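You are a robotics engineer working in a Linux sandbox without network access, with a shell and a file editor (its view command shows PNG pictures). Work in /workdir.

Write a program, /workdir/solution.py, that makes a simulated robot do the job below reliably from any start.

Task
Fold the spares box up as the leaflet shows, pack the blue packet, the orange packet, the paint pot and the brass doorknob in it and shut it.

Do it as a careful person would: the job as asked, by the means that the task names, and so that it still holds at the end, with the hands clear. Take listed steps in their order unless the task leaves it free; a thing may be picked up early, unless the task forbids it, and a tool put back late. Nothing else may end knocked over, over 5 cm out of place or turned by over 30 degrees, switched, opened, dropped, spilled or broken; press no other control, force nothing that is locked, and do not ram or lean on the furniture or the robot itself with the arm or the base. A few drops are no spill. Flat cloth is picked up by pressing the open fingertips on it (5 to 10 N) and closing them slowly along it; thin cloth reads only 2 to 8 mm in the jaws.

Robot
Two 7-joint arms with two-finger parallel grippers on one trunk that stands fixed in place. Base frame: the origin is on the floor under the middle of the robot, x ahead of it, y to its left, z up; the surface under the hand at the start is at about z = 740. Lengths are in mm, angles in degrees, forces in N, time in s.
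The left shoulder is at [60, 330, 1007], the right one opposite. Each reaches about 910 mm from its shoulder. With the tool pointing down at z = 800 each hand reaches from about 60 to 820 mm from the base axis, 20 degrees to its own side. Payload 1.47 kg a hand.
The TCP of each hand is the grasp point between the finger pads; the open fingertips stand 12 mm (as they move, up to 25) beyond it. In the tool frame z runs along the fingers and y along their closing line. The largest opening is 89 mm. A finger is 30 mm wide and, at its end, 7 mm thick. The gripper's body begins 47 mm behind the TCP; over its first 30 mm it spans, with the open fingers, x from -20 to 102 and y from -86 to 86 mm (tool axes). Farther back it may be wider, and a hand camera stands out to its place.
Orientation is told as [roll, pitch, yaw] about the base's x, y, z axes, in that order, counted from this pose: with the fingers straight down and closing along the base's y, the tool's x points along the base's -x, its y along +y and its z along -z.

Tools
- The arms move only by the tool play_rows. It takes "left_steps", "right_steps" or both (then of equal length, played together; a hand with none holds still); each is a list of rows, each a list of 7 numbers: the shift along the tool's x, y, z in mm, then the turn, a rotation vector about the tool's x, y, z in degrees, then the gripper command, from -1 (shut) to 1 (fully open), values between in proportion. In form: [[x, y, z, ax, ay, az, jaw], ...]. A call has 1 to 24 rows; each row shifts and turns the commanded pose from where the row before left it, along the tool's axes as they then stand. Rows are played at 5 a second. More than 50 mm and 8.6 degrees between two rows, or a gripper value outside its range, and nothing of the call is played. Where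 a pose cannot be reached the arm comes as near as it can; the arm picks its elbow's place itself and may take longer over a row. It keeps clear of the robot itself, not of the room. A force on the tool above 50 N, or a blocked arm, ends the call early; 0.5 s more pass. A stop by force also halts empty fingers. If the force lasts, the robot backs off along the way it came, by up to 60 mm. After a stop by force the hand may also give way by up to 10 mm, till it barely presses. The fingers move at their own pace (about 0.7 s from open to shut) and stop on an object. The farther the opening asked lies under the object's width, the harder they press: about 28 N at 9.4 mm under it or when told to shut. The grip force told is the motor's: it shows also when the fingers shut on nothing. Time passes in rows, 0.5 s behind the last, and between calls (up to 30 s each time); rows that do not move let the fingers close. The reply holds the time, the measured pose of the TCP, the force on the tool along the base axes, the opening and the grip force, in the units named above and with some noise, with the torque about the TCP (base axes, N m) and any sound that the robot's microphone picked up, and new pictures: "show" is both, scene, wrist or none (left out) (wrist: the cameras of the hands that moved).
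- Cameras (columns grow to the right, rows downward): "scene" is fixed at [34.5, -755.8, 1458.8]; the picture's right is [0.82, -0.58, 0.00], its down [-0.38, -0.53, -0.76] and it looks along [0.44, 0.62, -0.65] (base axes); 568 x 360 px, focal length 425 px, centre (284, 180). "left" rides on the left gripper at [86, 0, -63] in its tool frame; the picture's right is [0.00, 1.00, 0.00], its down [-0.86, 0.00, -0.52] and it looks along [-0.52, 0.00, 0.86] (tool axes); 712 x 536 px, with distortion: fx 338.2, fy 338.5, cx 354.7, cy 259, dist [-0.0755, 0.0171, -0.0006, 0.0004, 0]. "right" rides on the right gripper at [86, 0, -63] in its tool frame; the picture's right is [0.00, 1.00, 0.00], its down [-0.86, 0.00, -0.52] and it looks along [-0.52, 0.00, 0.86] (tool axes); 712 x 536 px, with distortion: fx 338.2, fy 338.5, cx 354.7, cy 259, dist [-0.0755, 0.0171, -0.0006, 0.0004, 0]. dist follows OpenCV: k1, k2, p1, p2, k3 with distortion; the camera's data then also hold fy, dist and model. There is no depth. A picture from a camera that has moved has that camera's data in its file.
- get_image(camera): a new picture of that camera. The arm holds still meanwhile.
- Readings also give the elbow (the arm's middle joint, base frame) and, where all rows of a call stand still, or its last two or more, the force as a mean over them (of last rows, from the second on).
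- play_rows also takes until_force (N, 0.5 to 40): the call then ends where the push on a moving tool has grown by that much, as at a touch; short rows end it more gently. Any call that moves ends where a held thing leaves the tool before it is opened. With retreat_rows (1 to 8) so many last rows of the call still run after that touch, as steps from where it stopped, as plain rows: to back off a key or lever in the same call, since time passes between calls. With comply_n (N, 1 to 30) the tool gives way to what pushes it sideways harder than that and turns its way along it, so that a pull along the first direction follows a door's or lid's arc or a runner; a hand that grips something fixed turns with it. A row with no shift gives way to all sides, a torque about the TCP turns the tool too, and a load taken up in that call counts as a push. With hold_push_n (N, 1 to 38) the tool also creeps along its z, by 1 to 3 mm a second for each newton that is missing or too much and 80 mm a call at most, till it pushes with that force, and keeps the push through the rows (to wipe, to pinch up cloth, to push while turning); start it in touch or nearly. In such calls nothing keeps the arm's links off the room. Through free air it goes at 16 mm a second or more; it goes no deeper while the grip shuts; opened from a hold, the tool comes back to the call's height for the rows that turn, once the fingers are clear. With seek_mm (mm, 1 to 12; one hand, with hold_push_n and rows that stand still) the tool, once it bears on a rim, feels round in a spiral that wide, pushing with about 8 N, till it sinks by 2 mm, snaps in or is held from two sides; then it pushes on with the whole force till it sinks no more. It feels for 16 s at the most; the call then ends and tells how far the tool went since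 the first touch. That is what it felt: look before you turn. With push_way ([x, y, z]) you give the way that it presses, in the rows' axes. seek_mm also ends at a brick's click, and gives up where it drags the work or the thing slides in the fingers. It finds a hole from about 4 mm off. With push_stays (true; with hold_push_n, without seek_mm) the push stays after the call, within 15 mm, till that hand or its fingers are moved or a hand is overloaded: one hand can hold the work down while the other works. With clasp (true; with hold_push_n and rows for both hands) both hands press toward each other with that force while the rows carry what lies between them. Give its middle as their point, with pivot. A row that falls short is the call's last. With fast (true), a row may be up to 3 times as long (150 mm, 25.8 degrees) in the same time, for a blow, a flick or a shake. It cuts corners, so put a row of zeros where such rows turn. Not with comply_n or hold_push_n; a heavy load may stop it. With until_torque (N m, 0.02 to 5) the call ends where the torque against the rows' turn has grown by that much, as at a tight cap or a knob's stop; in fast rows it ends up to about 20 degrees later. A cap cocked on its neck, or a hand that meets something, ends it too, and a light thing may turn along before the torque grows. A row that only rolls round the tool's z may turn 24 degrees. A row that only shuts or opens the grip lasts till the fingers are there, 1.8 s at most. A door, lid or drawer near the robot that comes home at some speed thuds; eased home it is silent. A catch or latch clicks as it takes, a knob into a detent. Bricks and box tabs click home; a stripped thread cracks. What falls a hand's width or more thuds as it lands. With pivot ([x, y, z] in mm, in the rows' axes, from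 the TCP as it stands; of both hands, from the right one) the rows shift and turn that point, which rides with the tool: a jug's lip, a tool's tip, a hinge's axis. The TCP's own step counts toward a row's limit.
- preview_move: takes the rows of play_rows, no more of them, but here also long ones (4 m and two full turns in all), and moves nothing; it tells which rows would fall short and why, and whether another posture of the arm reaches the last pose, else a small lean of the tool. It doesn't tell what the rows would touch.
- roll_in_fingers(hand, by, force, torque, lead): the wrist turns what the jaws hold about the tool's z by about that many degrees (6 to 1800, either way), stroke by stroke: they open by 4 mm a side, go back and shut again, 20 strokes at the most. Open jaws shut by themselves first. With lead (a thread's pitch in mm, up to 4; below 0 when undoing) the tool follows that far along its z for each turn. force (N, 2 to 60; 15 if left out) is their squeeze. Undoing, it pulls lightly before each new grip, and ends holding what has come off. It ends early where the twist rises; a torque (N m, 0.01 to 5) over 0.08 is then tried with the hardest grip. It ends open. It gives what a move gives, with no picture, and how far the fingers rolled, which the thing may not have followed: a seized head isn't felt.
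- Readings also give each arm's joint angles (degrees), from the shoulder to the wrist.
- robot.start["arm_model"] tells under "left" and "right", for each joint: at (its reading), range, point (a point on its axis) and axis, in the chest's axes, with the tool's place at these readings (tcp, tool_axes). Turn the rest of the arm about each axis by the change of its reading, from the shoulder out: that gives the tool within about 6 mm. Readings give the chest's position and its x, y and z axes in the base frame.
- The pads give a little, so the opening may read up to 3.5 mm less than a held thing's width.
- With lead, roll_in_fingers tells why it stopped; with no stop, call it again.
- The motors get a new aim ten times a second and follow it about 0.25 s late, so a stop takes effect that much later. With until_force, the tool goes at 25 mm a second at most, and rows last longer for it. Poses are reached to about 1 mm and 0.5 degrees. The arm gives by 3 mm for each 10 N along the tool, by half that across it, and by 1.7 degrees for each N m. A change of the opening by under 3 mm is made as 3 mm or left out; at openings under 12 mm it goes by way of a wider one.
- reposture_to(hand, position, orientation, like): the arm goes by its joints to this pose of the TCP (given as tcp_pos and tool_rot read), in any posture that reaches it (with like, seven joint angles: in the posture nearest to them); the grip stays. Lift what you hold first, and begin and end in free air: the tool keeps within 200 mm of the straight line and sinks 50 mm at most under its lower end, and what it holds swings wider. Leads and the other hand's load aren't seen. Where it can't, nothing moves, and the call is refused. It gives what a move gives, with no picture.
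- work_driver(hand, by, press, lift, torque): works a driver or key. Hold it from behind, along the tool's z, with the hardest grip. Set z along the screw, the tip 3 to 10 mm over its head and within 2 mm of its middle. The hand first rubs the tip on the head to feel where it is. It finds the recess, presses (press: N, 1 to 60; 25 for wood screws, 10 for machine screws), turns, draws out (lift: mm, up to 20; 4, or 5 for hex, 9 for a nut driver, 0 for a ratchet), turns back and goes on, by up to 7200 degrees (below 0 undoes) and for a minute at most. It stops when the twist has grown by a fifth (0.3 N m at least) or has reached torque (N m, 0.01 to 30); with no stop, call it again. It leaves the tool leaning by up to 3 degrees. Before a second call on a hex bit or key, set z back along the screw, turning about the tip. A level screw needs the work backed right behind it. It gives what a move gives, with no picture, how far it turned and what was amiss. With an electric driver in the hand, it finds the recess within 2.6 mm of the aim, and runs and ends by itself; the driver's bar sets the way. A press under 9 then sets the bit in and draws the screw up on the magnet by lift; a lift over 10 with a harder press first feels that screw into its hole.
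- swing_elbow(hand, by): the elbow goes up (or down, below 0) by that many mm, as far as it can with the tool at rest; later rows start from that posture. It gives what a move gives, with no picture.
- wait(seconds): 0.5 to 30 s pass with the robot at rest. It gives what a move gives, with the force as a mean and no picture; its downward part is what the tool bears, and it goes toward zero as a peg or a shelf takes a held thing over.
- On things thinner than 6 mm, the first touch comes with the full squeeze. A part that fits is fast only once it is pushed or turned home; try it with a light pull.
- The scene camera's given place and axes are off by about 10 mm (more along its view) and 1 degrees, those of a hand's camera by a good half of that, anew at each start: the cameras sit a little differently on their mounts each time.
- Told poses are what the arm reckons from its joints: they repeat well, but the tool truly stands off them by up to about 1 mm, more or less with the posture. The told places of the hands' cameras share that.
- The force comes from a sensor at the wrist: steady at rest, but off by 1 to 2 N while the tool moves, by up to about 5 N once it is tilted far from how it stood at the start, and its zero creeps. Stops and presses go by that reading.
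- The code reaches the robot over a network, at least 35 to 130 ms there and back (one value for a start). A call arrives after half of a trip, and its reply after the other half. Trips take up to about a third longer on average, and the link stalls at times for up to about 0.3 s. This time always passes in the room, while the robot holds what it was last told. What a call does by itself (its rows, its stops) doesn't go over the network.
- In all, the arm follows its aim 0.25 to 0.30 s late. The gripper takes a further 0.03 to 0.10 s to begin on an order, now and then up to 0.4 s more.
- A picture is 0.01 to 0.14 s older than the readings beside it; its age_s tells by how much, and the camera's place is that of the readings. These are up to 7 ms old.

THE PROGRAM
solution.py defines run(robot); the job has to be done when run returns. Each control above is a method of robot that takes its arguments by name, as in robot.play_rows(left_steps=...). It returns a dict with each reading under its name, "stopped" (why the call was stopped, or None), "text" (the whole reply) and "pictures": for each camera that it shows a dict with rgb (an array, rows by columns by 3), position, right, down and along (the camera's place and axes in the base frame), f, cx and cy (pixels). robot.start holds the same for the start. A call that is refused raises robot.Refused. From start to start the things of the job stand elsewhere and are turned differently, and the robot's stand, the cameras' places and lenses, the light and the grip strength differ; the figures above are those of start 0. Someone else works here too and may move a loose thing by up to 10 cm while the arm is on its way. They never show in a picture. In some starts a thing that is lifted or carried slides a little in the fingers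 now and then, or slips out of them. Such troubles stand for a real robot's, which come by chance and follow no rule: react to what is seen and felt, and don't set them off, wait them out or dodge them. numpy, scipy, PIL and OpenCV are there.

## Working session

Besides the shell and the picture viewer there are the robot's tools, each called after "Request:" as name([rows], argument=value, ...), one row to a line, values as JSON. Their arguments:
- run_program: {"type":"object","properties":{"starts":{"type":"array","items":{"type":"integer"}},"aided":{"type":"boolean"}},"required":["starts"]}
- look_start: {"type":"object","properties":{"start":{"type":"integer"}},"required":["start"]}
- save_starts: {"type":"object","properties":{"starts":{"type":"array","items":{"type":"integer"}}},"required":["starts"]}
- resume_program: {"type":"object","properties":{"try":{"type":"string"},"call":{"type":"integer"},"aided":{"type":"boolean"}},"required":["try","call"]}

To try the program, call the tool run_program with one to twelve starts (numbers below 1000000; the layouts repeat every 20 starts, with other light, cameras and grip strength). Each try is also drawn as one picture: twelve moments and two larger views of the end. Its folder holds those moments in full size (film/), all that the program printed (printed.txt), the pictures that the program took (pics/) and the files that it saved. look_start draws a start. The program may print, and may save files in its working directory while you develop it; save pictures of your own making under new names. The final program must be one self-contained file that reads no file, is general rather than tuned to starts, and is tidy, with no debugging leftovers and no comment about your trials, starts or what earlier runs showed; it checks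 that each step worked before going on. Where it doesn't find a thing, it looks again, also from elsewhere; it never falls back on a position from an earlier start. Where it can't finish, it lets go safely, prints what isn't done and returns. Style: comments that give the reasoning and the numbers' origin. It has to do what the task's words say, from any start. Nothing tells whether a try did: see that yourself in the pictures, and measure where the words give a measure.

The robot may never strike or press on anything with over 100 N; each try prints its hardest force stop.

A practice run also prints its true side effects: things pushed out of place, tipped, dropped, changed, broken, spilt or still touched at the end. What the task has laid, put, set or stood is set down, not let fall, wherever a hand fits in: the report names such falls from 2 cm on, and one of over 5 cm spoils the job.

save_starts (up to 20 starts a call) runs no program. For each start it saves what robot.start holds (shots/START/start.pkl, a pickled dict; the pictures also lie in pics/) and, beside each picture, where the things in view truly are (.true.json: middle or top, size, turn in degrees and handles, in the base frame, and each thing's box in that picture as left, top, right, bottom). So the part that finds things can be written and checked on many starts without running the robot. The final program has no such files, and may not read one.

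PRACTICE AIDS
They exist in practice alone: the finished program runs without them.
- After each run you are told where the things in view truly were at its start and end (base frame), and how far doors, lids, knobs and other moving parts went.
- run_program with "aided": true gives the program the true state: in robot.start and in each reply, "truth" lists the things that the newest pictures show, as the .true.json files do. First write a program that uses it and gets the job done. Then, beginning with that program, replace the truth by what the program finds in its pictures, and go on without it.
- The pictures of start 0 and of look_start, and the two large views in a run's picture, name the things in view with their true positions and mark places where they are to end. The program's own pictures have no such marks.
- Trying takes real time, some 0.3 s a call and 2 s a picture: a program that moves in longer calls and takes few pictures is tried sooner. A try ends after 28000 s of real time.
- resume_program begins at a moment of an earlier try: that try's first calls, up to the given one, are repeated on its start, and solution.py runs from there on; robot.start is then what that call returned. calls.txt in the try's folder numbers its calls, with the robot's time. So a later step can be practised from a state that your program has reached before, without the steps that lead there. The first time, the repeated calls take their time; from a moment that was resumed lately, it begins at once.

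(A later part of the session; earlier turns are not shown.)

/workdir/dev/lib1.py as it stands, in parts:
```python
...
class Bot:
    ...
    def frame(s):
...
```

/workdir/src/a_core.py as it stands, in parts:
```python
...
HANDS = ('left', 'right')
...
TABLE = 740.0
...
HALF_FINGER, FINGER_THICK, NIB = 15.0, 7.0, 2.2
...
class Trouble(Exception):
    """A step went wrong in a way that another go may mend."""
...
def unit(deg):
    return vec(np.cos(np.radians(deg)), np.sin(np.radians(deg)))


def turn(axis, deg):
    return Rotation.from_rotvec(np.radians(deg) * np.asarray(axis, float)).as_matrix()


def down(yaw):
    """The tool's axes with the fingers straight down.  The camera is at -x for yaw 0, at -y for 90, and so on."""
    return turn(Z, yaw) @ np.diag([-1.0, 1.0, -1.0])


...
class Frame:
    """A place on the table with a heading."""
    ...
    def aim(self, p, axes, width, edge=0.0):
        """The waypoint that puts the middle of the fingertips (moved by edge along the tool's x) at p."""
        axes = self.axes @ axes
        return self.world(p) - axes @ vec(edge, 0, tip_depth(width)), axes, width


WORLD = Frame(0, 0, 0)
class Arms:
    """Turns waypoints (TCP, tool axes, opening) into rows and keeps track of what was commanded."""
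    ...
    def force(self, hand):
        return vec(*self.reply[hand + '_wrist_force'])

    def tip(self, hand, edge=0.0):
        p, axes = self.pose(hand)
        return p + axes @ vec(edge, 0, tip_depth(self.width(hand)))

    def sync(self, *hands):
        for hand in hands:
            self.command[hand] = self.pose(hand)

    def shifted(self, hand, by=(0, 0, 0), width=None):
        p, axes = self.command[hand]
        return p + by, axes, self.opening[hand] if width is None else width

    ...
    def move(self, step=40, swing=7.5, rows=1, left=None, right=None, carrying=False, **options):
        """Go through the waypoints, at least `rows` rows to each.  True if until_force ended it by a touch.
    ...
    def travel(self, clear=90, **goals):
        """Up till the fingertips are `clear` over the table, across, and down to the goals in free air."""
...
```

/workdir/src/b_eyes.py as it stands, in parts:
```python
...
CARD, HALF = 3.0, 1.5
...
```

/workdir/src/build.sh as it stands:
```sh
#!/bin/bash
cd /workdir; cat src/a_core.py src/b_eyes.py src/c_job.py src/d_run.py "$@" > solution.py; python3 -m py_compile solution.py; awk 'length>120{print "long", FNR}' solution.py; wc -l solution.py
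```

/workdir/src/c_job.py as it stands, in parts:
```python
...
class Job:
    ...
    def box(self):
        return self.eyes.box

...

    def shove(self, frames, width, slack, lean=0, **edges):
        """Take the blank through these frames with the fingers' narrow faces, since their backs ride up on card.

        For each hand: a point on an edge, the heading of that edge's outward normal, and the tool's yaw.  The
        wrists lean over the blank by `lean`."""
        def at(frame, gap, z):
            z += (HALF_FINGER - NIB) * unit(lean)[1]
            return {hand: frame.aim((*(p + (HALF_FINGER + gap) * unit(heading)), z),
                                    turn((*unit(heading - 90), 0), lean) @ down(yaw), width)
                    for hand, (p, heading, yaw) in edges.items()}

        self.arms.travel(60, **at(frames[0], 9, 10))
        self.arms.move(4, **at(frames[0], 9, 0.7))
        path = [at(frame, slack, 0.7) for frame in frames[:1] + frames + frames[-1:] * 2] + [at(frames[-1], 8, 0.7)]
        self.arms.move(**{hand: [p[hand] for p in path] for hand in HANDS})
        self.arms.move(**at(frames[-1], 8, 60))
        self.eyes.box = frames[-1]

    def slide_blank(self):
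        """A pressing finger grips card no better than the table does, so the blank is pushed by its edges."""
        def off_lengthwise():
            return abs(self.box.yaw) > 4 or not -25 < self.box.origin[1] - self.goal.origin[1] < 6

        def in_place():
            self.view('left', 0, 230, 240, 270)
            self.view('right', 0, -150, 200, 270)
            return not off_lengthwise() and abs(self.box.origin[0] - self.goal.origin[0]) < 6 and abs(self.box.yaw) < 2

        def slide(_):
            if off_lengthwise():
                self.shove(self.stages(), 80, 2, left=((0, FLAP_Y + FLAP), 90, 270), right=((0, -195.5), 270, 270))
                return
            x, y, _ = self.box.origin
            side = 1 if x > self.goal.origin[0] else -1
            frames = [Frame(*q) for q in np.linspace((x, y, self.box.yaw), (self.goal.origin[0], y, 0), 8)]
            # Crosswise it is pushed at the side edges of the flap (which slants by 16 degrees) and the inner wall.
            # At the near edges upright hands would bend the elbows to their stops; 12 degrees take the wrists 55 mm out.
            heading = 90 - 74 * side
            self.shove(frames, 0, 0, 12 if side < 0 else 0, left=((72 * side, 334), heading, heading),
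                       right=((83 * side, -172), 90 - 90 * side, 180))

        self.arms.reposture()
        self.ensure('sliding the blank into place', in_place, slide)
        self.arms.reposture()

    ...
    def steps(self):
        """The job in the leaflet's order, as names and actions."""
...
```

Request:
run_program(starts=[20124,20510,20009,20366])

```text
start 20124: the program ran to its end; ended at 374 s after 190 calls; force stops 1, the hardest at 63 N; side effects: none; picture: runs/082_start20124/film.png
truly, at the start (base frame, mm): spares box middle [361.0, 74.0, 741.0], turned 3.0 degrees; blue packet middle [402.0, -390.0, 751.0], turned 38.0 degrees; spares box inside top [361.0, 76.0, 743.0], turned 3.0 degrees; orange packet middle [581.0, -309.0, 752.0], turned 142.0 degrees; paint pot middle [476.0, -292.0, 758.0], turned -107.0 degrees; brass doorknob middle [450.0, -218.0, 755.0], turned 112.0 degrees; spares box right side middle [472.0, 79.0, 741.0], turned to 0.0 degrees (shut 90.0, open 0.0); spares box right front ear middle [477.0, -38.0, 741.0], turned to -0.0 degrees (shut 90.0, open 0.0); spares box front wall middle [366.0, -42.0, 741.0], turned to -0.0 degrees (shut 90.0, open 0.0); spares box right back ear middle [466.0, 194.0, 741.0], turned to 0.0 degrees (shut 90.0, open 0.0); spares box wall top middle [368.0, -69.0, 741.0], turned to -0.0 degrees (shut 90.0, open 0.0); spares box back wall middle [356.0, 190.0, 741.0], turned to -0.0 degrees (shut 90.0, open 0.0); spares box inner wall middle [369.0, -96.0, 741.0], turned to 0.0 degrees (shut 90.0, open 0.0); spares box left side middle [251.0, 69.0, 741.0], turned to 0.0 degrees (shut 90.0, open 0.0); spares box left front ear middle [256.0, -48.0, 741.0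], turned to -0.0 degrees (shut 90.0, open 0.0); spares box left back ear middle [246.0, 184.0, 741.0], turned to 0.0 degrees (shut 90.0, open 0.0)
truly, at the end (base frame, mm): spares box middle [390.0, -70.0, 742.0], turned 0.0 degrees; blue packet middle [402.0, -390.0, 751.0], turned 38.0 degrees; spares box inside top [390.0, -68.0, 743.0], turned 0.0 degrees; orange packet middle [548.0, -369.0, 752.0], turned -179.0 degrees; paint pot middle [488.0, -459.0, 758.0], turned -107.0 degrees; brass doorknob middle [309.0, -428.0, 755.0], turned 112.0 degrees; spares box inner wall middle [390.0, -240.0, 742.0], turned to 0.0 degrees (shut 90.0, open 0.0); spares box lid flap middle [388.0, 263.0, 742.0], turned to 0.0 degrees (shut 90.0, open 0.0); spares box wall top middle [390.0, -213.0, 741.0], turned to -0.0 degrees (shut 90.0, open 0.0); spares box front wall middle [390.0, -185.0, 742.0], turned to -0.0 degrees (shut 90.0, open 0.0); spares box right front ear middle [501.0, -187.0, 742.0], turned to 0.0 degrees (shut 90.0, open 0.0); spares box lid middle [388.0, 157.0, 741.0], turned to 0.0 degrees (shut 90.0, open 0.0); spares box right lid wing middle [489.0, 160.0, 742.0], turned to 0.0 degrees (shut 90.0, open 0.0); spares box left front ear middle [280.0, -188.0, 742.0], turned to 0.0 degrees (shut 90.0, open 0.0); spares box left lid wing middle [288.0, 159.0, 742.0], turned to 0.0 degrees (shut 90.0, open 0.0); spares box right side middle [500.0, -69.0, 742.0], turned to -0.0 degrees (shut 90.0, open 0.0)
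truly, parts that move: spares box right side turns from 90 (shut) to 0 (open) degrees: 0 at the start, 0 to 0 on the way, -0 at the end; spares box right front ear turns from 90 (shut) to 0 (open) degrees: -0 at the start, -0 to -0 on the way, 0 at the end; spares box front wall turns from 90 (shut) to 0 (open) degrees: -0 at the start, -0 to -0 on the way, -0 at the end; spares box right back ear turns from 90 (shut) to 0 (open) degrees: 0 at the start, 0 to 0 on the way, 0 at the end; spares box wall top turns from 90 (shut) to 0 (open) degrees: -0 at the start, -0 to -0 on the way, -0 at the end; spares box back wall turns from 90 (shut) to 0 (open) degrees: -0 at the start, -0 to -0 on the way, -0 at the end; spares box inner wall turns from 90 (shut) to 0 (open) degrees: 0 at the start, 0 to 0 on the way, 0 at the end; spares box left side turns from 90 (shut) to 0 (open) degrees: 0 at the start, 0 to 0 on the way, -0 at the end
shove [361.   73.5] 2.5 -> [380.3 -58.7] (80, 2)
    136.6 ([380.1, 317.8], 159.6, 329.0) ([379.2, -277.6], 159.0, -320.1)
shove [363.7 -56.5] -0.3 -> [390.  -56.5] (0, 0, 12)
    150.7 ([301.3, 281.8], 163.7, 331.0) ([289.4, -228.9], 163.4, -314.9)
box [390.  -58.3 740. ] -0.1 goal [390.  -58.7 740. ] edge 238.0
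shove [390.2 -58.3] -0.1 -> [355.  -58.3] (0, 0, 0)
    194.8 ([448.5, 282.4], 145.5, 314.2) ([460.6, -230.0], 141.2, -299.1)
shove [355.4 -59.9] -0.3 -> [390.  -59.9] (0, 0, 12)
    237.8 ([301.2, 279.0], 163.8, 331.1) ([289.2, -231.6], 163.9, -320.8)
box [389.7 -62.2 740. ] -0.2
shove [389.8 -62. ] -0.2 -> [330. -62.] (0, 0, 0)
    281.6 ([425.4, 277.7], 150.1, 316.0) ([435.5, -234.7], 146.5, -303.0)
shove [330.7 -63.9] -0.3 -> [390.  -63.9] (0, 0, 12)
    323.1 ([266.5, 273.3], 170.1, 342.0) ([232.3, -236.0], 171.3, -330.1)
sliding the blank into place: stopped in row 6 (right hand): the force on the tool passed its limit at 63 N (the readings are from after the stop); th
shove [335.5 -67.9] -3.2 -> [390.  -67.9] (0, 0, 12)
    354.6 ([300.2, 271.4], 163.3, 330.1) ([289.0, -239.6], 164.0, -318.9)
box [390.  -70.4 740. ] 0.1

start 20510: the program ran to its end; ended at 349 s after 189 calls; force stops 0; side effects: none; picture: runs/082_start20510/film.png
truly, at the start (base frame, mm): spares box middle [329.0, 220.0, 741.0], turned 2.0 degrees; blue packet middle [401.0, -95.0, 751.0], turned 9.0 degrees; spares box inside top [328.0, 222.0, 743.0], turned 2.0 degrees; orange packet middle [458.0, -276.0, 752.0], turned 106.0 degrees; paint pot middle [296.0, -163.0, 758.0], turned -15.0 degrees; brass doorknob middle [275.0, -232.0, 755.0], turned 76.0 degrees; spares box right front ear middle [442.0, 106.0, 741.0], turned to -0.0 degrees (shut 90.0, open 0.0); spares box right side middle [439.0, 223.0, 741.0], turned to 0.0 degrees (shut 90.0, open 0.0); spares box front wall middle [332.0, 104.0, 741.0], turned to -0.0 degrees (shut 90.0, open 0.0); spares box wall top middle [332.0, 77.0, 741.0], turned to -0.0 degrees (shut 90.0, open 0.0);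 spares box inner wall middle [333.0, 50.0, 741.0], turned to 0.0 degrees (shut 90.0, open 0.0); spares box right back ear middle [436.0, 338.0, 741.0], turned to 0.0 degrees (shut 90.0, open 0.0); spares box back wall middle [325.0, 336.0, 741.0], turned to -0.0 degrees (shut 90.0, open 0.0); spares box left front ear middle [221.0, 100.0, 741.0], turned to -0.0 degrees (shut 90.0, open 0.0); spares box left side middle [218.0, 217.0, 741.0], turned to 0.0 degrees (shut 90.0, open 0.0); spares box left back ear middle [215.0, 332.0, 741.0], turned to 0.0 degrees (shut 90.0, open 0.0)
truly, at the end (base frame, mm): spares box middle [375.0, -76.0, 742.0], turned 0.0 degrees; blue packet middle [510.0, -467.0, 751.0], turned 0.0 degrees; spares box inside top [375.0, -75.0, 743.0], turned 0.0 degrees; orange packet middle [465.0, -378.0, 752.0], turned -180.0 degrees; paint pot middle [374.0, -453.0, 758.0], turned -14.0 degrees; brass doorknob middle [301.0, -377.0, 755.0], turned 59.0 degrees; spares box inner wall middle [376.0, -246.0, 742.0], turned to 0.0 degrees (shut 90.0, open 0.0); spares box lid flap middle [374.0, 256.0, 742.0], turned to 0.0 degrees (shut 90.0, open 0.0); spares box wall top middle [376.0, -219.0, 741.0], turned to -0.0 degrees (shut 90.0, open 0.0); spares box right front ear middle [486.0, -193.0, 742.0], turned to 0.0 degrees (shut 90.0, open 0.0); spares box front wall middle [376.0, -192.0, 742.0], turned to -0.0 degrees (shut 90.0, open 0.0); spares box right lid wing middle [475.0, 154.0, 742.0], turned to 0.0 degrees (shut 90.0, open 0.0); spares box lid middle [375.0, 150.0, 741.0], turned to 0.0 degrees (shut 90.0, open 0.0); spares box left front ear middle [265.0, -194.0, 742.0], turned to 0.0 degrees (shut 90.0, open 0.0); spares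 box right side middle [486.0, -76.0, 742.0], turned to -0.0 degrees (shut 90.0, open 0.0); spares box left lid wing middle [274.0, 153.0, 742.0], turned to 0.0 degrees (shut 90.0, open 0.0)
truly, parts that move: spares box right front ear turns from 90 (shut) to 0 (open) degrees: -0 at the start, -0 to -0 on the way, 0 at the end; spares box right side turns from 90 (shut) to 0 (open) degrees: 0 at the start, 0 to 0 on the way, -0 at the end; spares box front wall turns from 90 (shut) to 0 (open) degrees: -0 at the start, -0 to -0 on the way, -0 at the end; spares box wall top turns from 90 (shut) to 0 (open) degrees: -0 at the start, -0 to -0 on the way, -0 at the end; spares box inner wall turns from 90 (shut) to 0 (open) degrees: 0 at the start, 0 to 0 on the way, 0 at the end; spares box right back ear turns from 90 (shut) to 0 (open) degrees: 0 at the start, 0 to 0 on the way, 0 at the end; spares box back wall turns from 90 (shut) to 0 (open) degrees: -0 at the start, -0 to -0 on the way, 0 at the end; spares box left front ear turns from 90 (shut) to 0 (open) degrees: -0 at the start, -0 to -0 on the way, 0 at the end
shove [328.2 218.9] 1.6 -> [374.7 -67.5] (80, 2)
    150.6 ([374.5, 306.6], 160.6, 326.1) ([375.5, -286.8], 159.8, -323.0)
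shove [352.2 -66.7] -1.0 -> [375.  -66.7] (0, 0, 12)
    164.1 ([286.2, 271.8], 165.9, 342.0) ([274.8, -238.5], 166.5, -307.2)
box [374.5 -67.9 740. ] 0.2 goal [375.  -67.5 740. ] edge 190.0
shove [374.9 -68. ] 0.2 -> [340. -68.] (0, 0, 0)
    206.6 ([433.9, 272.0], 148.2, 310.1) ([445.6, -240.0], 144.6, -303.2)
shove [340.4 -70. ] -0.0 -> [375. -70.] (0, 0, 12)
    248.1 ([285.5, 269.0], 166.0, 334.0) ([274.5, -241.2], 167.0, -324.9)
box [374.6 -71.4 740. ] 0.1
shove [374.3 -71.7] 0.1 -> [315.  -71.7] (0, 0, 0)
    290.4 ([408.9, 269.0], 153.0, 314.9) ([421.1, -243.6], 149.5, -309.1)
shove [314.5 -73.9] 0.1 -> [375.  -73.9] (0, 0, 12)
    331.9 ([285.5, 264.8], 165.9, 334.1) ([273.9, -245.3], 167.2, -322.0)
box [374.9 -76.9 740. ] 0.6

start 20009: the program ran to its end; ended at 336 s after 178 calls; force stops 0; side effects: none; picture: runs/082_start20009/film.png
truly, at the start (base frame, mm): spares box middle [382.0, 44.0, 741.0], turned 16.0 degrees; blue packet middle [366.0, -435.0, 751.0], turned 6.0 degrees; spares box inside top [382.0, 45.0, 743.0], turned 16.0 degrees; orange packet middle [473.0, -287.0, 752.0], turned -32.0 degrees; paint pot middle [401.0, -204.0, 758.0], turned -29.0 degrees; brass doorknob middle [350.0, -277.0, 755.0], turned -111.0 degrees; spares box right front ear middle [521.0, -39.0, 741.0], turned to -0.0 degrees (shut 90.0, open 0.0); spares box right side middle [489.0, 74.0, 741.0], turned to 0.0 degrees (shut 90.0, open 0.0); spares box front wall middle [414.0, -68.0, 741.0], turned to -0.0 degrees (shut 90.0, open 0.0); spares box wall top middle [422.0, -94.0, 741.0], turned to -0.0 degrees (shut 90.0, open 0.0); spares box inner wall middle [429.0, -120.0, 741.0], turned to 0.0 degrees (shut 90.0, open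 0.0); spares box left front ear middle [309.0, -100.0, 741.0], turned to -0.0 degrees (shut 90.0, open 0.0); spares box right back ear middle [456.0, 185.0, 741.0], turned to 0.0 degrees (shut 90.0, open 0.0); spares box left side middle [276.0, 13.0, 741.0], turned to 0.0 degrees (shut 90.0, open 0.0); spares box back wall middle [350.0, 155.0, 741.0], turned to -0.0 degrees (shut 90.0, open 0.0); spares box leaflet middle [698.0, 191.0, 873.0], turned -92.0 degrees
truly, at the end (base frame, mm): spares box middle [394.0, -64.0, 742.0], turned 0.0 degrees; blue packet middle [366.0, -435.0, 751.0], turned 6.0 degrees; spares box inside top [394.0, -62.0, 743.0], turned 0.0 degrees; orange packet middle [478.0, -366.0, 752.0], turned 0.0 degrees; paint pot middle [567.0, -412.0, 758.0], turned -30.0 degrees; brass doorknob middle [464.0, -471.0, 755.0], turned -111.0 degrees; spares box inner wall middle [395.0, -234.0, 742.0], turned to 0.0 degrees (shut 90.0, open 0.0); spares box lid flap middle [392.0, 268.0, 742.0], turned to 0.0 degrees (shut 90.0, open 0.0); spares box wall top middle [395.0, -207.0, 741.0], turned to 0.0 degrees (shut 90.0, open 0.0); spares box front wall middle [394.0, -180.0, 742.0], turned to -0.0 degrees (shut 90.0, open 0.0); spares box lid middle [393.0, 162.0, 741.0], turned to 0.0 degrees (shut 90.0, open 0.0); spares box right front ear middle [505.0, -181.0, 742.0], turned to -0.0 degrees (shut 90.0, open 0.0); spares box right lid wing middle [494.0, 166.0, 742.0], turned to 0.0 degrees (shut 90.0, open 0.0); spares box left lid wing middle [292.0, 165.0, 742.0], turned to 0.0 degrees (shut 90.0, open 0.0); spares box left front ear middle [284.0, -182.0, 742.0], turned to 0.0 degrees (shut 90.0, open 0.0); spares box leaflet middle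 [698.0, 191.0, 873.0], turned -92.0 degrees
truly, parts that move: spares box right front ear turns from 90 (shut) to 0 (open) degrees: -0 at the start, -0 to -0 on the way, -0 at the end; spares box right side turns from 90 (shut) to 0 (open) degrees: 0 at the start, 0 to 0 on the way, -0 at the end; spares box front wall turns from 90 (shut) to 0 (open) degrees: -0 at the start, -0 to -0 on the way, -0 at the end; spares box wall top turns from 90 (shut) to 0 (open) degrees: -0 at the start, -0 to -0 on the way, 0 at the end; spares box inner wall turns from 90 (shut) to 0 (open) degrees: 0 at the start, 0 to 0 on the way, 0 at the end; spares box left front ear turns from 90 (shut) to 0 (open) degrees: -0 at the start, -0 to -0 on the way, 0 at the end; spares box right back ear turns from 90 (shut) to 0 (open) degrees: 0 at the start, 0 to 0 on the way, 0 at the end; spares box left side turns from 90 (shut) to 0 (open) degrees: 0 at the start, 0 to 0 on the way, 0 at the end
shove [383.   44.1] 16.1 -> [378.8 -56.1] (80, 2)
    134.2 ([379.1, 320.7], 159.9, 328.8) ([378.7, -273.9], 159.2, -319.1)
shove [360.1 -52.7] -0.0 -> [394.  -52.7] (0, 0, 12)
    147.2 ([305.1, 285.9], 163.2, 330.9) ([292.7, -224.4], 162.6, -316.1)
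box [393.5 -54.8 740. ] 0.2 goal [394.  -56.1 740. ] edge 242.0
shove [393.  -54.6] 0.3 -> [359.  -54.6] (0, 0, 0)
    190.4 ([453.3, 285.2], 144.6, 315.1) ([464.4, -227.1], 140.2, -296.9)
shove [359.8 -56.6] -0.1 -> [394.  -56.6] (0, 0, 12)
    232.9 ([305.0, 282.3], 163.0, 330.0) ([293.3, -228.2], 162.9, -319.0)
box [394.4 -58.4 740. ] 0.1
shove [394.2 -58.5] 0.2 -> [334.  -58.5] (0, 0, 0)
    276.1 ([428.6, 282.2], 149.5, 316.1) ([440.0, -230.3], 145.0, -299.9)
shove [335.1 -60.7] -0.2 -> [394.  -60.7] (0, 0, 12)
    318.6 ([305.5, 277.8], 162.7, 330.1) ([293.6, -232.2], 162.8, -319.0)
box [394.  -63.6 740. ] 0.3

start 20366: the program ran to its end; ended at 402 s after 207 calls; force stops 0; side effects: none; picture: runs/082_start20366/film.png
truly, at the start (base frame, mm): spares box middle [412.0, 110.0, 741.0], turned 4.0 degrees; blue packet middle [434.0, -324.0, 751.0], turned 18.0 degrees; spares box inside top [412.0, 112.0, 743.0], turned 4.0 degrees; orange packet middle [430.0, -229.0, 752.0], turned -52.0 degrees; paint pot middle [245.0, -61.0, 758.0], turned 38.0 degrees; brass doorknob middle [261.0, -203.0, 755.0], turned -50.0 degrees; spares box front wall middle [419.0, -5.0, 741.0], turned to -0.0 degrees (shut 90.0, open 0.0); spares box right side middle [523.0, 117.0, 741.0], turned to 0.0 degrees (shut 90.0, open 0.0); spares box right front ear middle [530.0, 0.0, 741.0], turned to -0.0 degrees (shut 90.0, open 0.0); spares box wall top middle [421.0, -33.0, 741.0], turned to -0.0 degrees (shut 90.0, open 0.0); spares box inner wall middle [423.0, -60.0, 741.0], turned to 0.0 degrees (shut 90.0, open 0.0); spares box left side middle [302.0, 103.0, 741.0], turned to 0.0 degrees (shut 90.0, open 0.0); spares box left front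 ear middle [309.0, -14.0, 741.0], turned to -0.0 degrees (shut 90.0, open 0.0); spares box back wall middle [405.0, 226.0, 741.0], turned to -0.0 degrees (shut 90.0, open 0.0); spares box right back ear middle [515.0, 232.0, 741.0], turned to 0.0 degrees (shut 90.0, open 0.0); spares box left back ear middle [295.0, 218.0, 741.0], turned to 0.0 degrees (shut 90.0, open 0.0)
truly, at the end (base frame, mm): spares box middle [375.0, -76.0, 742.0], turned 0.0 degrees; blue packet middle [524.0, -377.0, 751.0], turned 0.0 degrees; spares box inside top [375.0, -74.0, 743.0], turned 0.0 degrees; orange packet middle [418.0, -378.0, 752.0], turned 0.0 degrees; paint pot middle [344.0, -467.0, 758.0], turned 37.0 degrees; brass doorknob middle [302.0, -377.0, 755.0], turned -50.0 degrees; spares box inner wall middle [375.0, -246.0, 742.0], turned to 0.0 degrees (shut 90.0, open 0.0); spares box lid flap middle [375.0, 256.0, 742.0], turned to 0.0 degrees (shut 90.0, open 0.0); spares box wall top middle [375.0, -219.0, 741.0], turned to 0.0 degrees (shut 90.0, open 0.0); spares box right front ear middle [486.0, -193.0, 742.0], turned to 0.0 degrees (shut 90.0, open 0.0); spares box front wall middle [375.0, -192.0, 742.0], turned to -0.0 degrees (shut 90.0, open 0.0); spares box right lid wing middle [475.0, 154.0, 742.0], turned to 0.0 degrees (shut 90.0, open 0.0); spares box lid middle [375.0, 151.0, 741.0], turned to 0.0 degrees (shut 90.0, open 0.0); spares box leaflet middle [645.0, 370.0, 873.0], turned -87.0 degrees; spares box left front ear middle [265.0, -193.0, 742.0], turned to 0.0 degrees (shut 90.0, open 0.0); spares box right side middle [486.0, -76.0, 742.0], turned to 0.0 degrees (shut 90.0, open 0.0)
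truly, parts that move: spares box front wall turns from 90 (shut) to 0 (open) degrees: -0 at the start, -0 to -0 on the way, -0 at the end; spares box right side turns from 90 (shut) to 0 (open) degrees: 0 at the start, 0 to 0 on the way, 0 at the end; spares box right front ear turns from 90 (shut) to 0 (open) degrees: -0 at the start, -0 to -0 on the way, 0 at the end; spares box wall top turns from 90 (shut) to 0 (open) degrees: -0 at the start, -0 to -0 on the way, 0 at the end; spares box inner wall turns from 90 (shut) to 0 (open) degrees: 0 at the start, 0 to 0 on the way, 0 at the end; spares box left side turns from 90 (shut) to 0 (open) degrees: 0 at the start, 0 to 0 on the way, -0 at the end; spares box left front ear turns from 90 (shut) to 0 (open) degrees: -0 at the start, -0 to -0 on the way, 0 at the end; spares box back wall turns from 90 (shut) to 0 (open) degrees: -0 at the start, -0 to -0 on the way, -0 at the end
making room for the blank: the grip is empty
shove [412.3 108.9] 3.9 -> [377.2 -67.5] (80, 2)
    184.9 ([378.1, 308.7], 160.0, 327.0) ([376.9, -286.0], 159.7, -321.9)
shove [385.8 -67.8] 2.1 -> [375.  -67.8] (0, 0, 0)
    202.9 ([468.7, 272.9], 140.9, 301.9) ([480.4, -239.7], 137.4, -308.9)
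box [374.2 -67.8 740. ] 0.2 goal [375.  -67.5 740. ] edge 190.0
shove [374.4 -67.9] 0.2 -> [340.  -67.9] (0, 0, 0)
    251.9 ([434.4, 272.4], 148.3, 311.1) ([446.1, -239.6], 144.3, -302.9)
shove [340.6 -69.4] 0.1 -> [375.  -69.4] (0, 0, 12)
    295.6 ([286.2, 269.3], 165.9, 332.9) ([274.6, -241.8], 167.0, -324.0)
box [375.2 -71.5 740. ] 0.3
shove [375.5 -71.5] 0.2 -> [315.  -71.5] (0, 0, 0)
    339.9 ([409.1, 269.1], 152.7, 315.1) ([420.9, -243.4], 149.5, -308.1)
shove [313.8 -74.3] 0.2 -> [375.  -74.3] (0, 0, 12)
    383.6 ([286.4, 264.3], 165.7, 333.1) ([274.4, -246.6], 167.5, -322.2)
box [375.3 -77.  740. ] 0.4
```

```bash
cd /workdir && grep -l "passed its limit" runs/*/printed.txt | while read f; do echo $f; grep "passed its limit" $f | cut -c1-140; done | tail -50
cat src/a_core.py > solution.py; cat >> solution.py <<'EOF'


def run(robot):
    arms = Arms(robot)
    arms.opening = dict(left=0, right=0)
    def at(x, z, y=-227.2):
        return WORLD.aim((x, y, z), down(180), 0)
    def say(s):
        print(s, arms.tip('right').round(2), arms.force('right'), arms.reply['stopped'])
    say('start')
    # where is the table under the tip, along the way?
    for x in (200, 215, 222, 230, 240, 254):
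        arms.move(10, right=[arms.shifted('right', 6 * Z), at(x, 6)])
        t = arms.move(1, right=at(x, -4), until_force=2)
        arms.sync('right')
        say(f'touch {x} {t}')
    arms.move(10, right=[arms.shifted('right', 6 * Z), at(254, 6)])
    for z in (0.7, 0.7, 0.7, 0.3, 0.3, 0, 0, -0.5, -0.5):
        arms.move(4, right=at(254, z))
        say(f'down {z}')
        try:
            arms.move(3.3, right=at(288, z))
            say('  end')
        except Trouble as e:
            say('  TROUBLE')
        arms.move(10, right=[arms.shifted('right', 6 * Z), at(254, 6)])
        arms.sync('right')
EOF
```

```text
runs/008_start4/printed.txt
  !! ['stops so far: 1, the hardest at 50 N', 'stopped in row 1 (left hand): the force on the tool passed its limit at 50 N (the readings ar
runs/019_start4/printed.txt
  !! ['stops so far: 1, the hardest at 53 N', 'stopped in row 3 (right hand): the force on the tool passed its limit at 53 N (the readings a
  !! ['stops so far: 2, the hardest at 63 N', 'stopped in row 3 (right hand): the force on the tool passed its limit at 63 N (the readings a
  !! ['stops so far: 3, the hardest at 68 N', 'stopped in row 4 (right hand): the force on the tool passed its limit at 68 N (the readings a
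  !! ['stops so far: 4, the hardest at 72 N', 'stopped in row 2 (right hand): the force on the tool passed its limit at 72 N (the readings a
  !! ['stops so far: 5, the hardest at 73 N', 'stopped in row 2 (right hand): the force on the tool passed its limit at 73 N (the readings a
  !! ['stops so far: 6, the hardest at 73 N', 'stopped in row 2 (right hand): the force on the tool passed its limit at 67 N (the readings a
runs/020_start18/printed.txt
  !! ['stops so far: 1, the hardest at 50 N', 'stopped in row 4 (left hand): the force on the tool passed its limit at 50 N (the readings ar
runs/020_start24/printed.txt
  !! ['stops so far: 1, the hardest at 50 N', 'stopped in row 4 (right hand): the force on the tool passed its limit at 50 N (the readings a
runs/042_start16/printed.txt
FAILED stopped in row 6 (left hand): the force on the tool passed its limit at 50 N (the readings are from after the stop); the commanded po
runs/051_start0/printed.txt
cal 0.85 q 0.66 [ 0.3 -0.4] 0.3 n 12; edge 290.0 n 19; 23 [-3,1]; at [399. -52.] 0.6; 26 s90/90; 28 s91/91; 30 e87/90; 32 e87/90; 34 e87/90;
87 [-2,7] b29/0 l-27/-0; AGAIN shutting the lid; 88!! [-3,6]; 91!! [-3,9]; 94 [-4,-4]; shutting the lid: stopped in row 5 (left hand): the f
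runs/054_start0/printed.txt
0 [1,2] f50/52 t83/57 i8/45; rolling the front wall in: stopped in row 6 (right hand): the force on the tool passed its limit at 59 N (the r
1 f46/47 t56/57 i42/45; rolling the front wall in: stopped in row 6 (right hand): the force on the tool passed its limit at 62 N (the readin
2 f42/42 t60/57 i39/45; AGAIN rolling the front wall in; rolling the front wall in: stopped in row 6 (right hand): the force on the tool pas
3 f39/41 t62/57 i36/45; AGAIN rolling the front wall in; rolling the front wall in: stopped in row 6 (right hand): the force on the tool pas
4 [2,1] f39/41 t63/57 i35/45; AGAIN rolling the front wall in; rolling the front wall in: stopped in row 6 (right hand): the force on the to
5 f40/41 t61/57 i37/45; AGAIN rolling the front wall in; rolling the front wall in: stopped in row 6 (right hand): the force on the tool pas
6 f40/41 t62/57 i37/45; AGAIN rolling the front wall in; rolling the front wall in: stopped in row 6 (right hand): the force on the tool pas
7 f40/41 t63/57 i36/45; AGAIN rolling the front wall in; rolling the front wall in: stopped in row 6 (right hand): the force on the tool pas
8 f40/41 t62/57 i37/45; AGAIN rolling the front wall in; rolling the front wall in: stopped in row 6 (right hand): the force on the tool pas
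runs/057_start1/printed.txt
blu 1.0; 61!! [22,-187]; packing: stopped in row 12 (left hand): the force on the tool passed its limit at 64 N (the readings are from after
packing: stopped in row 4 (left hand): the force on the tool passed its limit at 63 N (the readings are from after the stop) (hand on the ot
packing: stopped in row 4 (left hand): the force on the tool passed its limit at 63 N (the readings are from after the stop) (hand on the ot
packing: stopped in row 4 (left hand): the force on the tool passed its limit at 57 N (the readings are from after the stop) (hand on the ot
packing: stopped in row 4 (left hand): the force on the tool passed its limit at 60 N (the readings are from after the stop) (hand on the ot
packing: stopped in row 3 (left hand): the force on the tool passed its limit at 61 N (the readings are from after the stop) (hand on the ot
packing: stopped in row 3 (left hand): the force on the tool passed its limit at 53 N (the readings are from after the stop) (hand on the ot
64 [-7,-32]; AGAIN packing; packing: stopped in row 4 (right hand): the force on the tool passed its limit at 52 N (the readings are from af
runs/060_start9/printed.txt
2 [2,-18] f55 t65/55 i62/6; HELP; AGAIN rolling the front wall in; 3 [2,2] f81 t90/61 i90/7; HELP; AGAIN rolling the front wall in; 4 [2,-16
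AGAIN rolling the front wall in; rolling the front wall in: stopped in row 2 (left hand): the force on the tool passed its limit at 50 N (th
runs/078_start20124/printed.txt
sliding the blank into place: stopped in row 8 (right hand): the force on the tool passed its limit at 50 N (the readings are from after the
runs/081_start20124/printed.txt
stopped in row 8 (right hand): the force on the tool passed its limit at 50 N (the readings are from after the stop); the commanded pose is 
runs/082_start20124/printed.txt
sliding the blank into place: stopped in row 6 (right hand): the force on the tool passed its limit at 63 N (the readings are from after the
```

Request:
resume_program(try="078_start20124", call=85)

```text
start 20124: the program crashed; ended at 147 s after 1 calls; force stops 0; side effects: none; picture: runs/083_start20124/film.png
truly, at the start (base frame, mm): spares box middle [361.0, 74.0, 741.0], turned 3.0 degrees; blue packet middle [402.0, -390.0, 751.0], turned 38.0 degrees; spares box inside top [361.0, 76.0, 743.0], turned 3.0 degrees; orange packet middle [581.0, -309.0, 752.0], turned 142.0 degrees; paint pot middle [476.0, -292.0, 758.0], turned -107.0 degrees; brass doorknob middle [450.0, -218.0, 755.0], turned 112.0 degrees; spares box right side middle [472.0, 79.0, 741.0], turned to 0.0 degrees (shut 90.0, open 0.0); spares box right front ear middle [477.0, -38.0, 741.0], turned to -0.0 degrees (shut 90.0, open 0.0); spares box front wall middle [366.0, -42.0, 741.0], turned to -0.0 degrees (shut 90.0, open 0.0); spares box right back ear middle [466.0, 194.0, 741.0], turned to 0.0 degrees (shut 90.0, open 0.0); spares box wall top middle [368.0, -69.0, 741.0], turned to -0.0 degrees (shut 90.0, open 0.0); spares box back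 wall middle [356.0, 190.0, 741.0], turned to -0.0 degrees (shut 90.0, open 0.0); spares box inner wall middle [369.0, -96.0, 741.0], turned to 0.0 degrees (shut 90.0, open 0.0); spares box left side middle [251.0, 69.0, 741.0], turned to 0.0 degrees (shut 90.0, open 0.0); spares box left front ear middle [256.0, -48.0, 741.0], turned to -0.0 degrees (shut 90.0, open 0.0); spares box left back ear middle [246.0, 184.0, 741.0], turned to 0.0 degrees (shut 90.0, open 0.0)
truly, at the end (base frame, mm): spares box middle [363.0, -56.0, 742.0], turned 0.0 degrees; blue packet middle [402.0, -390.0, 751.0], turned 38.0 degrees; spares box inside top [363.0, -54.0, 743.0], turned 0.0 degrees; orange packet middle [548.0, -368.0, 752.0], turned -180.0 degrees; paint pot middle [488.0, -459.0, 758.0], turned -107.0 degrees; brass doorknob middle [309.0, -429.0, 755.0], turned 112.0 degrees; spares box left front ear middle [251.0, -172.0, 742.0], turned to 0.0 degrees (shut 90.0, open 0.0); spares box lid flap middle [365.0, 276.0, 742.0], turned to -0.0 degrees (shut 90.0, open 0.0); spares box left lid wing middle [264.0, 174.0, 742.0], turned to 0.0 degrees (shut 90.0, open 0.0); spares box inner wall middle [361.0, -226.0, 742.0], turned to 0.0 degrees (shut 90.0, open 0.0); spares box wall top middle [361.0, -199.0, 741.0], turned to 0.0 degrees (shut 90.0, open 0.0); spares box lid middle [364.0, 170.0, 742.0], turned to 0.0 degrees (shut 90.0, open 0.0); spares box front wall middle [362.0, -172.0, 742.0], turned to -0.0 degrees (shut 90.0, open 0.0); spares box left side middle [252.0, -55.0, 742.0], turned to -0.0 degrees (shut 90.0, open 0.0); spares box right lid wing middle [465.0, 173.0, 742.0], turned to 0.0 degrees (shut 90.0, open 0.0); spares box back wall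 middle [364.0, 60.0, 742.0], turned to -0.0 degrees (shut 90.0, open 0.0)
truly, parts that move: spares box right side turns from 90 (shut) to 0 (open) degrees: 0 at the start, 0 to 0 on the way, 0 at the end; spares box right front ear turns from 90 (shut) to 0 (open) degrees: -0 at the start, -0 to -0 on the way, 0 at the end; spares box front wall turns from 90 (shut) to 0 (open) degrees: -0 at the start, -0 to -0 on the way, -0 at the end; spares box right back ear turns from 90 (shut) to 0 (open) degrees: 0 at the start, 0 to 0 on the way, 0 at the end; spares box wall top turns from 90 (shut) to 0 (open) degrees: -0 at the start, -0 to -0 on the way, 0 at the end; spares box back wall turns from 90 (shut) to 0 (open) degrees: -0 at the start, -0 to -0 on the way, -0 at the end; spares box inner wall turns from 90 (shut) to 0 (open) degrees: 0 at the start, 0 to 0 on the way, 0 at the end; spares box left side turns from 90 (shut) to 0 (open) degrees: 0 at the start, 0 to 0 on the way, -0 at the end
start [ 254.1  -227.24  740.64] [0.  0.2 0.5] None
Traceback (most recent call last):
  File "solution.py", line 256, in run
    arms.move(10, right=[arms.shifted('right', 6 * Z), at(x, 6)])
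    ~~~~~~~~~^^^^^^^^^^^^^^^^^^^^^^^^^^^^^^^^^^^^^^^^^^^^^^^^^^^^
  File "solution.py", line 171, in move
    raise Trouble(stop or re.search(r'.*out of reach.*', text).group())
<run_path>.Trouble: right hand out of reach, approached as far as the arm can: row 6 (row 6: the arm would meet the robot's body; short by 9.0 mm and 0.0 degrees)
```

```bash
cd /workdir && cat src/a_core.py > solution.py; cat >> solution.py <<'EOF'


def run(robot):
    arms = Arms(robot)
    arms.opening = dict(left=0, right=0)
    def at(x, z, y=-227.2, lean=0):
        return WORLD.aim((x, y, z), turn(Y, lean) @ down(180), 0, edge=12.8 if lean else 0)
    def say(s, edge=0):
        print(s, arms.tip('right', edge).round(2), arms.force('right'), arms.reply['stopped'])
    say('start')
    for z in (0.7, 0.7, 0.7, 0.3, 0.3, 0, 0, -0.5, -0.5):
        arms.move(4, right=at(254, z))
        say(f'down {z}')
        try:
            arms.move(3.3, right=at(288, z))
            say('  end')
        except Trouble as e:
            say('  TROUBLE')
        arms.move(10, right=[arms.shifted('right', 6 * Z), at(254, 6)])
        arms.sync('right')
    for x in (254, 262, 270, 278):
        arms.move(10, right=[arms.shifted('right', 6 * Z), at(x, 6)])
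        t = arms.move(1, right=at(x, -4), until_force=2)
        arms.sync('right')
        say(f'touch {x} {t}')
    for x in (260, 250, 244, 240, 236, 232, 226):
        arms.move(10, right=[arms.shifted('right', 6 * Z), at(x, 6, lean=12)])
        t = arms.move(1, right=at(x, -3, lean=12), until_force=2)
        arms.sync('right')
        say(f'lean touch {x} {t}', 12.8)
EOF
```

```text
(no output)
```

Request:
resume_program(try="078_start20124", call=85)

```text
start 20124: the program ran to its end; ended at 228 s after 49 calls; force stops 2, the hardest at 50 N; side effects: none; picture: runs/084_start20124/film.png
truly, at the start (base frame, mm): spares box middle [361.0, 74.0, 741.0], turned 3.0 degrees; blue packet middle [402.0, -390.0, 751.0], turned 38.0 degrees; spares box inside top [361.0, 76.0, 743.0], turned 3.0 degrees; orange packet middle [581.0, -309.0, 752.0], turned 142.0 degrees; paint pot middle [476.0, -292.0, 758.0], turned -107.0 degrees; brass doorknob middle [450.0, -218.0, 755.0], turned 112.0 degrees; spares box right side middle [472.0, 79.0, 741.0], turned to 0.0 degrees (shut 90.0, open 0.0); spares box right front ear middle [477.0, -38.0, 741.0], turned to -0.0 degrees (shut 90.0, open 0.0); spares box front wall middle [366.0, -42.0, 741.0], turned to -0.0 degrees (shut 90.0, open 0.0); spares box right back ear middle [466.0, 194.0, 741.0], turned to 0.0 degrees (shut 90.0, open 0.0); spares box wall top middle [368.0, -69.0, 741.0], turned to -0.0 degrees (shut 90.0, open 0.0); spares box back wall middle [356.0, 190.0, 741.0], turned to -0.0 degrees (shut 90.0, open 0.0); spares box inner wall middle [369.0, -96.0, 741.0], turned to 0.0 degrees (shut 90.0, open 0.0); spares box left side middle [251.0, 69.0, 741.0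], turned to 0.0 degrees (shut 90.0, open 0.0); spares box left front ear middle [256.0, -48.0, 741.0], turned to -0.0 degrees (shut 90.0, open 0.0); spares box left back ear middle [246.0, 184.0, 741.0], turned to 0.0 degrees (shut 90.0, open 0.0)
truly, at the end (base frame, mm): spares box middle [377.0, -53.0, 742.0], turned 3.0 degrees; blue packet middle [402.0, -390.0, 751.0], turned 38.0 degrees; spares box inside top [377.0, -51.0, 743.0], turned 3.0 degrees; orange packet middle [548.0, -368.0, 752.0], turned -180.0 degrees; paint pot middle [488.0, -459.0, 758.0], turned -107.0 degrees; spares box left front ear middle [273.0, -176.0, 742.0], turned to 0.0 degrees (shut 90.0, open 0.0); spares box lid flap middle [360.0, 279.0, 742.0], turned to -0.0 degrees (shut 90.0, open 0.0); spares box left lid wing middle [265.0, 171.0, 742.0], turned to 0.0 degrees (shut 90.0, open 0.0); spares box lid middle [365.0, 173.0, 742.0], turned to 0.0 degrees (shut 90.0, open 0.0); spares box inner wall middle [386.0, -223.0, 742.0], turned to 0.0 degrees (shut 90.0, open 0.0); spares box wall top middle [385.0, -196.0, 742.0], turned to -0.0 degrees (shut 90.0, open 0.0); spares box front wall middle [383.0, -168.0, 742.0], turned to -0.0 degrees (shut 90.0, open 0.0); spares box left side middle [267.0, -58.0, 742.0], turned to 0.0 degrees (shut 90.0, open 0.0); spares box right lid wing middle [466.0, 182.0, 742.0], turned to 0.0 degrees (shut 90.0, open 0.0); spares box back wall middle [371.0, 63.0, 742.0], turned to -0.0 degrees (shut 90.0, open 0.0); spares box right front ear middle [494.0, -164.0, 742.0], turned to 0.0 degrees (shut 90.0, open 0.0)
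truly, parts that move: spares box right side turns from 90 (shut) to 0 (open) degrees: 0 at the start, 0 to 0 on the way, 0 at the end; spares box right front ear turns from 90 (shut) to 0 (open) degrees: -0 at the start, -0 to -0 on the way, 0 at the end; spares box front wall turns from 90 (shut) to 0 (open) degrees: -0 at the start, -0 to -0 on the way, -0 at the end; spares box right back ear turns from 90 (shut) to 0 (open) degrees: 0 at the start, 0 to 0 on the way, 0 at the end; spares box wall top turns from 90 (shut) to 0 (open) degrees: -0 at the start, -0 to -0 on the way, -0 at the end; spares box back wall turns from 90 (shut) to 0 (open) degrees: -0 at the start, -0 to -0 on the way, -0 at the end; spares box inner wall turns from 90 (shut) to 0 (open) degrees: 0 at the start, 0 to 0 on the way, 0 at the end; spares box left side turns from 90 (shut) to 0 (open) degrees: 0 at the start, 0 to 0 on the way, 0 at the end
4.46 -226.79  740.34] [0.8 0.  1.3] None
  TROUBLE [ 278.36 -227.19  740.44] [0.1 0.3 0. ] stopped in row 10 (right hand): the force on the tool passed its limit at 50 N (the readings are from after the stop); the commanded pose is now the measured one
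down -0.5 [ 253.81 -226.48  740.34] [ 0.7 -0.1  1.6] None
  TROUBLE [ 266.21 -226.88  740.34] [0.3 0.1 0.7] stopped in row 6 (right hand): the force on the tool passed its limit at 50 N (the readings are from after the stop); the commanded pose is now the measured one
touch 254 True [ 253.26 -227.26  740.44] [-0.3  0.   0.5] stopped in row 8 (right hand): the force on the tool changed by as much as was asked; the commanded pose now lies on the row's line, as far along as the tool got
touch 262 True [ 262.76 -227.76  740.34] [-0.3 -0.1  1.2] stopped in row 8 (right hand): the force on the tool changed by as much as was asked; the commanded pose now lies on the row's line, as far along as the tool got
touch 270 True [ 269.76 -226.76  740.24] [-0.2  0.1  0.3] stopped in row 8 (right hand): the force on the tool changed by as much as was asked; the commanded pose now lies on the row's line, as far along as the tool got
touch 278 True [ 278.43 -226.93  740.54] [-0.1  0.   0.1] stopped in row 8 (right hand): the force on the tool changed by as much as was asked; the commanded pose now lies on the row's line, as far along as the tool got
lean touch 260 True [ 259.56 -227.81  740.91] [-0.1  0.   0.2] stopped in row 7 (right hand): the force on the tool changed by as much as was asked; the commanded pose now lies on the row's line, as far along as the tool got
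lean touch 250 True [ 249.76 -226.71  740.81] [-0.2  0.   0.9] stopped in row 7 (right hand): the force on the tool changed by as much as was asked; the commanded pose now lies on the row's line, as far along as the tool got
lean touch 244 True [ 244.05 -227.49  740.64] [0.1 0.  0.3] stopped in row 7 (right hand): the force on the tool changed by as much as was asked; the commanded pose now lies on the row's line, as far along as the tool got
lean touch 240 True [ 240.46 -226.53  740.81] [ 0.  -0.2  0.6] stopped in row 8 (right hand): the force on the tool changed by as much as was asked; the commanded pose now lies on the row's line, as far along as the tool got
lean touch 236 False [ 235.57 -227.76  736.16] [0.1 0.  0.4] None
lean touch 232 False [ 231.66 -227.33  737.71] [0.1 0.  0.3] None
lean touch 226 False [ 226.4  -227.09  736.85] [ 0.4 -0.2  0.2] None
```

```bash
cd /workdir && cut -c1-150 runs/084_start20124/printed.txt
```

```text
start [ 254.1  -227.24  740.64] [0.  0.2 0.5] None
down 0.7 [ 253.9  -227.14  740.34] [-0.1  0.1  0.1] None
  end [ 287.6  -227.04  740.44] [-2.2  0.2  4.5] None
down 0.7 [ 254.57 -226.63  740.74] [-0.1  0.2  0.2] None
  end [ 288.67 -226.83  740.54] [-0.3  0.   0.1] None
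down 0.7 [ 254.36 -227.24  740.84] [0.  0.2 0.2] None
  end [ 288.26 -227.74  740.44] [-0.2  0.1  0. ] None
down 0.3 [ 253.46 -226.9   740.44] [-0.2  0.1  0. ] None
  end [ 287.56 -227.5   740.64] [0.  0.2 0.1] None
down 0.3 [ 254.24 -226.    740.44] [-0.1  0.3  0. ] None
  end [ 288.64 -226.5   740.14] [-0.1  0.2  0.2] None
down 0 [ 253.82 -227.09  740.34] [-0.5  0.3  1.3] None
  end [ 287.77 -227.39  740.54] [-0.7 -0.1  2.2] None
down 0 [ 253.69 -226.86  740.14] [0.3 0.  0.1] None
  end [ 287.74 -226.8   740.24] [-0.3 -0.8  2.7] None
down -0.5 [ 254.46 -226.79  740.34] [0.8 0.  1.3] None
  TROUBLE [ 278.36 -227.19  740.44] [0.1 0.3 0. ] stopped in row 10 (right hand): the force on the tool passed its limit at 50 N (the readings are fro
down -0.5 [ 253.81 -226.48  740.34] [ 0.7 -0.1  1.6] None
  TROUBLE [ 266.21 -226.88  740.34] [0.3 0.1 0.7] stopped in row 6 (right hand): the force on the tool passed its limit at 50 N (the readings are from
touch 254 True [ 253.26 -227.26  740.44] [-0.3  0.   0.5] stopped in row 8 (right hand): the force on the tool changed by as much as was asked; the co
touch 262 True [ 262.76 -227.76  740.34] [-0.3 -0.1  1.2] stopped in row 8 (right hand): the force on the tool changed by as much as was asked; the co
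touch 270 True [ 269.76 -226.76  740.24] [-0.2  0.1  0.3] stopped in row 8 (right hand): the force on the tool changed by as much as was asked; the co
touch 278 True [ 278.43 -226.93  740.54] [-0.1  0.   0.1] stopped in row 8 (right hand): the force on the tool changed by as much as was asked; the co
lean touch 260 True [ 259.56 -227.81  740.91] [-0.1  0.   0.2] stopped in row 7 (right hand): the force on the tool changed by as much as was asked; t
lean touch 250 True [ 249.76 -226.71  740.81] [-0.2  0.   0.9] stopped in row 7 (right hand): the force on the tool changed by as much as was asked; t
lean touch 244 True [ 244.05 -227.49  740.64] [0.1 0.  0.3] stopped in row 7 (right hand): the force on the tool changed by as much as was asked; the 
lean touch 240 True [ 240.46 -226.53  740.81] [ 0.  -0.2  0.6] stopped in row 8 (right hand): the force on the tool changed by as much as was asked; t
lean touch 236 False [ 235.57 -227.76  736.16] [0.1 0.  0.4] None
lean touch 232 False [ 231.66 -227.33  737.71] [0.1 0.  0.3] None
lean touch 226 False [ 226.4  -227.09  736.85] [ 0.4 -0.2  0.2] None
```

```bash
cd /workdir && grep -n "^CARD\|CARD =" src/*.py; python3 - <<'EOF'
p='src/c_job.py'
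s=open(p).read()
old=s[s.index("    def shove(self"):s.index("    def slide_blank(self)")]
new='''    def shove(self, frames, width, slack, lean=0, **edges):
        """Take the blank through these frames with the fingers' narrow faces, since their backs ride up on card.

        For each hand: a point on an edge, the heading of that edge's outward normal, and the tool's yaw.  The
        wrists lean over the blank by `lean`."""
        def at(hand, frame, gap, z):
            p, heading, yaw = edges[hand]
            return frame.aim((*(p + (HALF_FINGER + gap) * unit(heading)), table[hand] + z),
                             turn((*unit(heading - 90), 0), lean) @ down(yaw), width)

        def go(*path, step=40):
            arms.move(step, **{hand: [at(hand, *point) for point in path] for hand in HANDS})

        # Fingertips that drag on the table judder hard, and the arms are off by up to 1 mm.  So each hand feels for
        # the card's top first, and then stays 1.1 mm over the table.
        arms, table, (first, *_, last) = self.arms, dict.fromkeys(HANDS, 0), frames
        arms.travel(60, **{hand: at(hand, first, -45, 10) for hand in HANDS})
        for hand in HANDS:
            if not arms.move(1, until_force=2.5, **{hand: at(hand, first, -45, -1)}):
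                raise Trouble('the fingers do not feel the blank')
            table[hand] = arms.tip(hand)[2] - TABLE - CARD
        go((first, -45, 12), (first, 9, 12))
        go((first, 9, 1.1), step=4)
        go(*[(frame, slack, 1.1) for frame in (first, *frames, last, last)], (last, 8, 1.1))
        go((last, 8, 60))
        self.eyes.box = last

'''
s=s.replace(old,new)
s=s.replace("            # At the near edges upright hands would bend the elbows to their stops; 12 degrees take the wrists 55 mm out.\n",
"            # Upright at the near edges, the hands bend the elbows to their stops; 12 degrees of lean give 55 mm.\n")
open(p,'w').write(s)
EOF
cat > dev/slidelog.py <<'EOF'


def run(robot):
    import sys
    class R:
        def __getattr__(self, k):
            f = getattr(robot, k)
            if k in ('start', 'Refused'): return f
            def g(**a):
                fr = sys._getframe(1); frames = {}
                while fr: frames.setdefault(fr.f_code.co_name, fr); fr = fr.f_back
                r = f(**a)
                if 'shove' in frames and 'go' in frames and len(a.get('right_steps', [])) > 6:
                    print('   ', {h: round(float(v), 1) for h, v in frames['shove'].f_locals['table'].items()},
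                          *[(r[h + '_tcp_pos'][0], r[h + '_joint angles'][3], r[h + '_wrist_force']) for h in HANDS])
                return r
            return g
    job = Job(R())
    shove = job.shove
    def logged(frames, *a, **k):
        print('shove', frames[0].origin[:2].round(1), round(frames[0].yaw, 1), '->', frames[-1].origin[:2].round(1), a)
        shove(frames, *a, **k)
    job.shove = logged
    for _, action in list(job.steps())[:3]:
        action()
    goal = job.goal
    print('box', job.box.origin.round(1), round(job.box.yaw, 1), 'goal', goal.origin.round(1), 'edge', job.edge)
    for x in (max(job.edge + 85, goal.origin[0] - 60),):
        job.goal = Frame(x, goal.origin[1], 0)
        job.slide_blank()
        job.goal = goal
        job.slide_blank()
        print('box', job.box.origin.round(1), round(job.box.yaw, 1))
EOF
src/build.sh dev/slidelog.py
cat > dev/pr.sh <<'EOF'
#!/bin/bash
for d in /workdir/runs/$1_*; do echo "== $(basename $d)"; cut -c1-170 $d/printed.txt; done
EOF
chmod +x dev/pr.sh
```

```text
src/b_eyes.py:2:CARD, HALF = 3.0, 1.5
1410 solution.py
```

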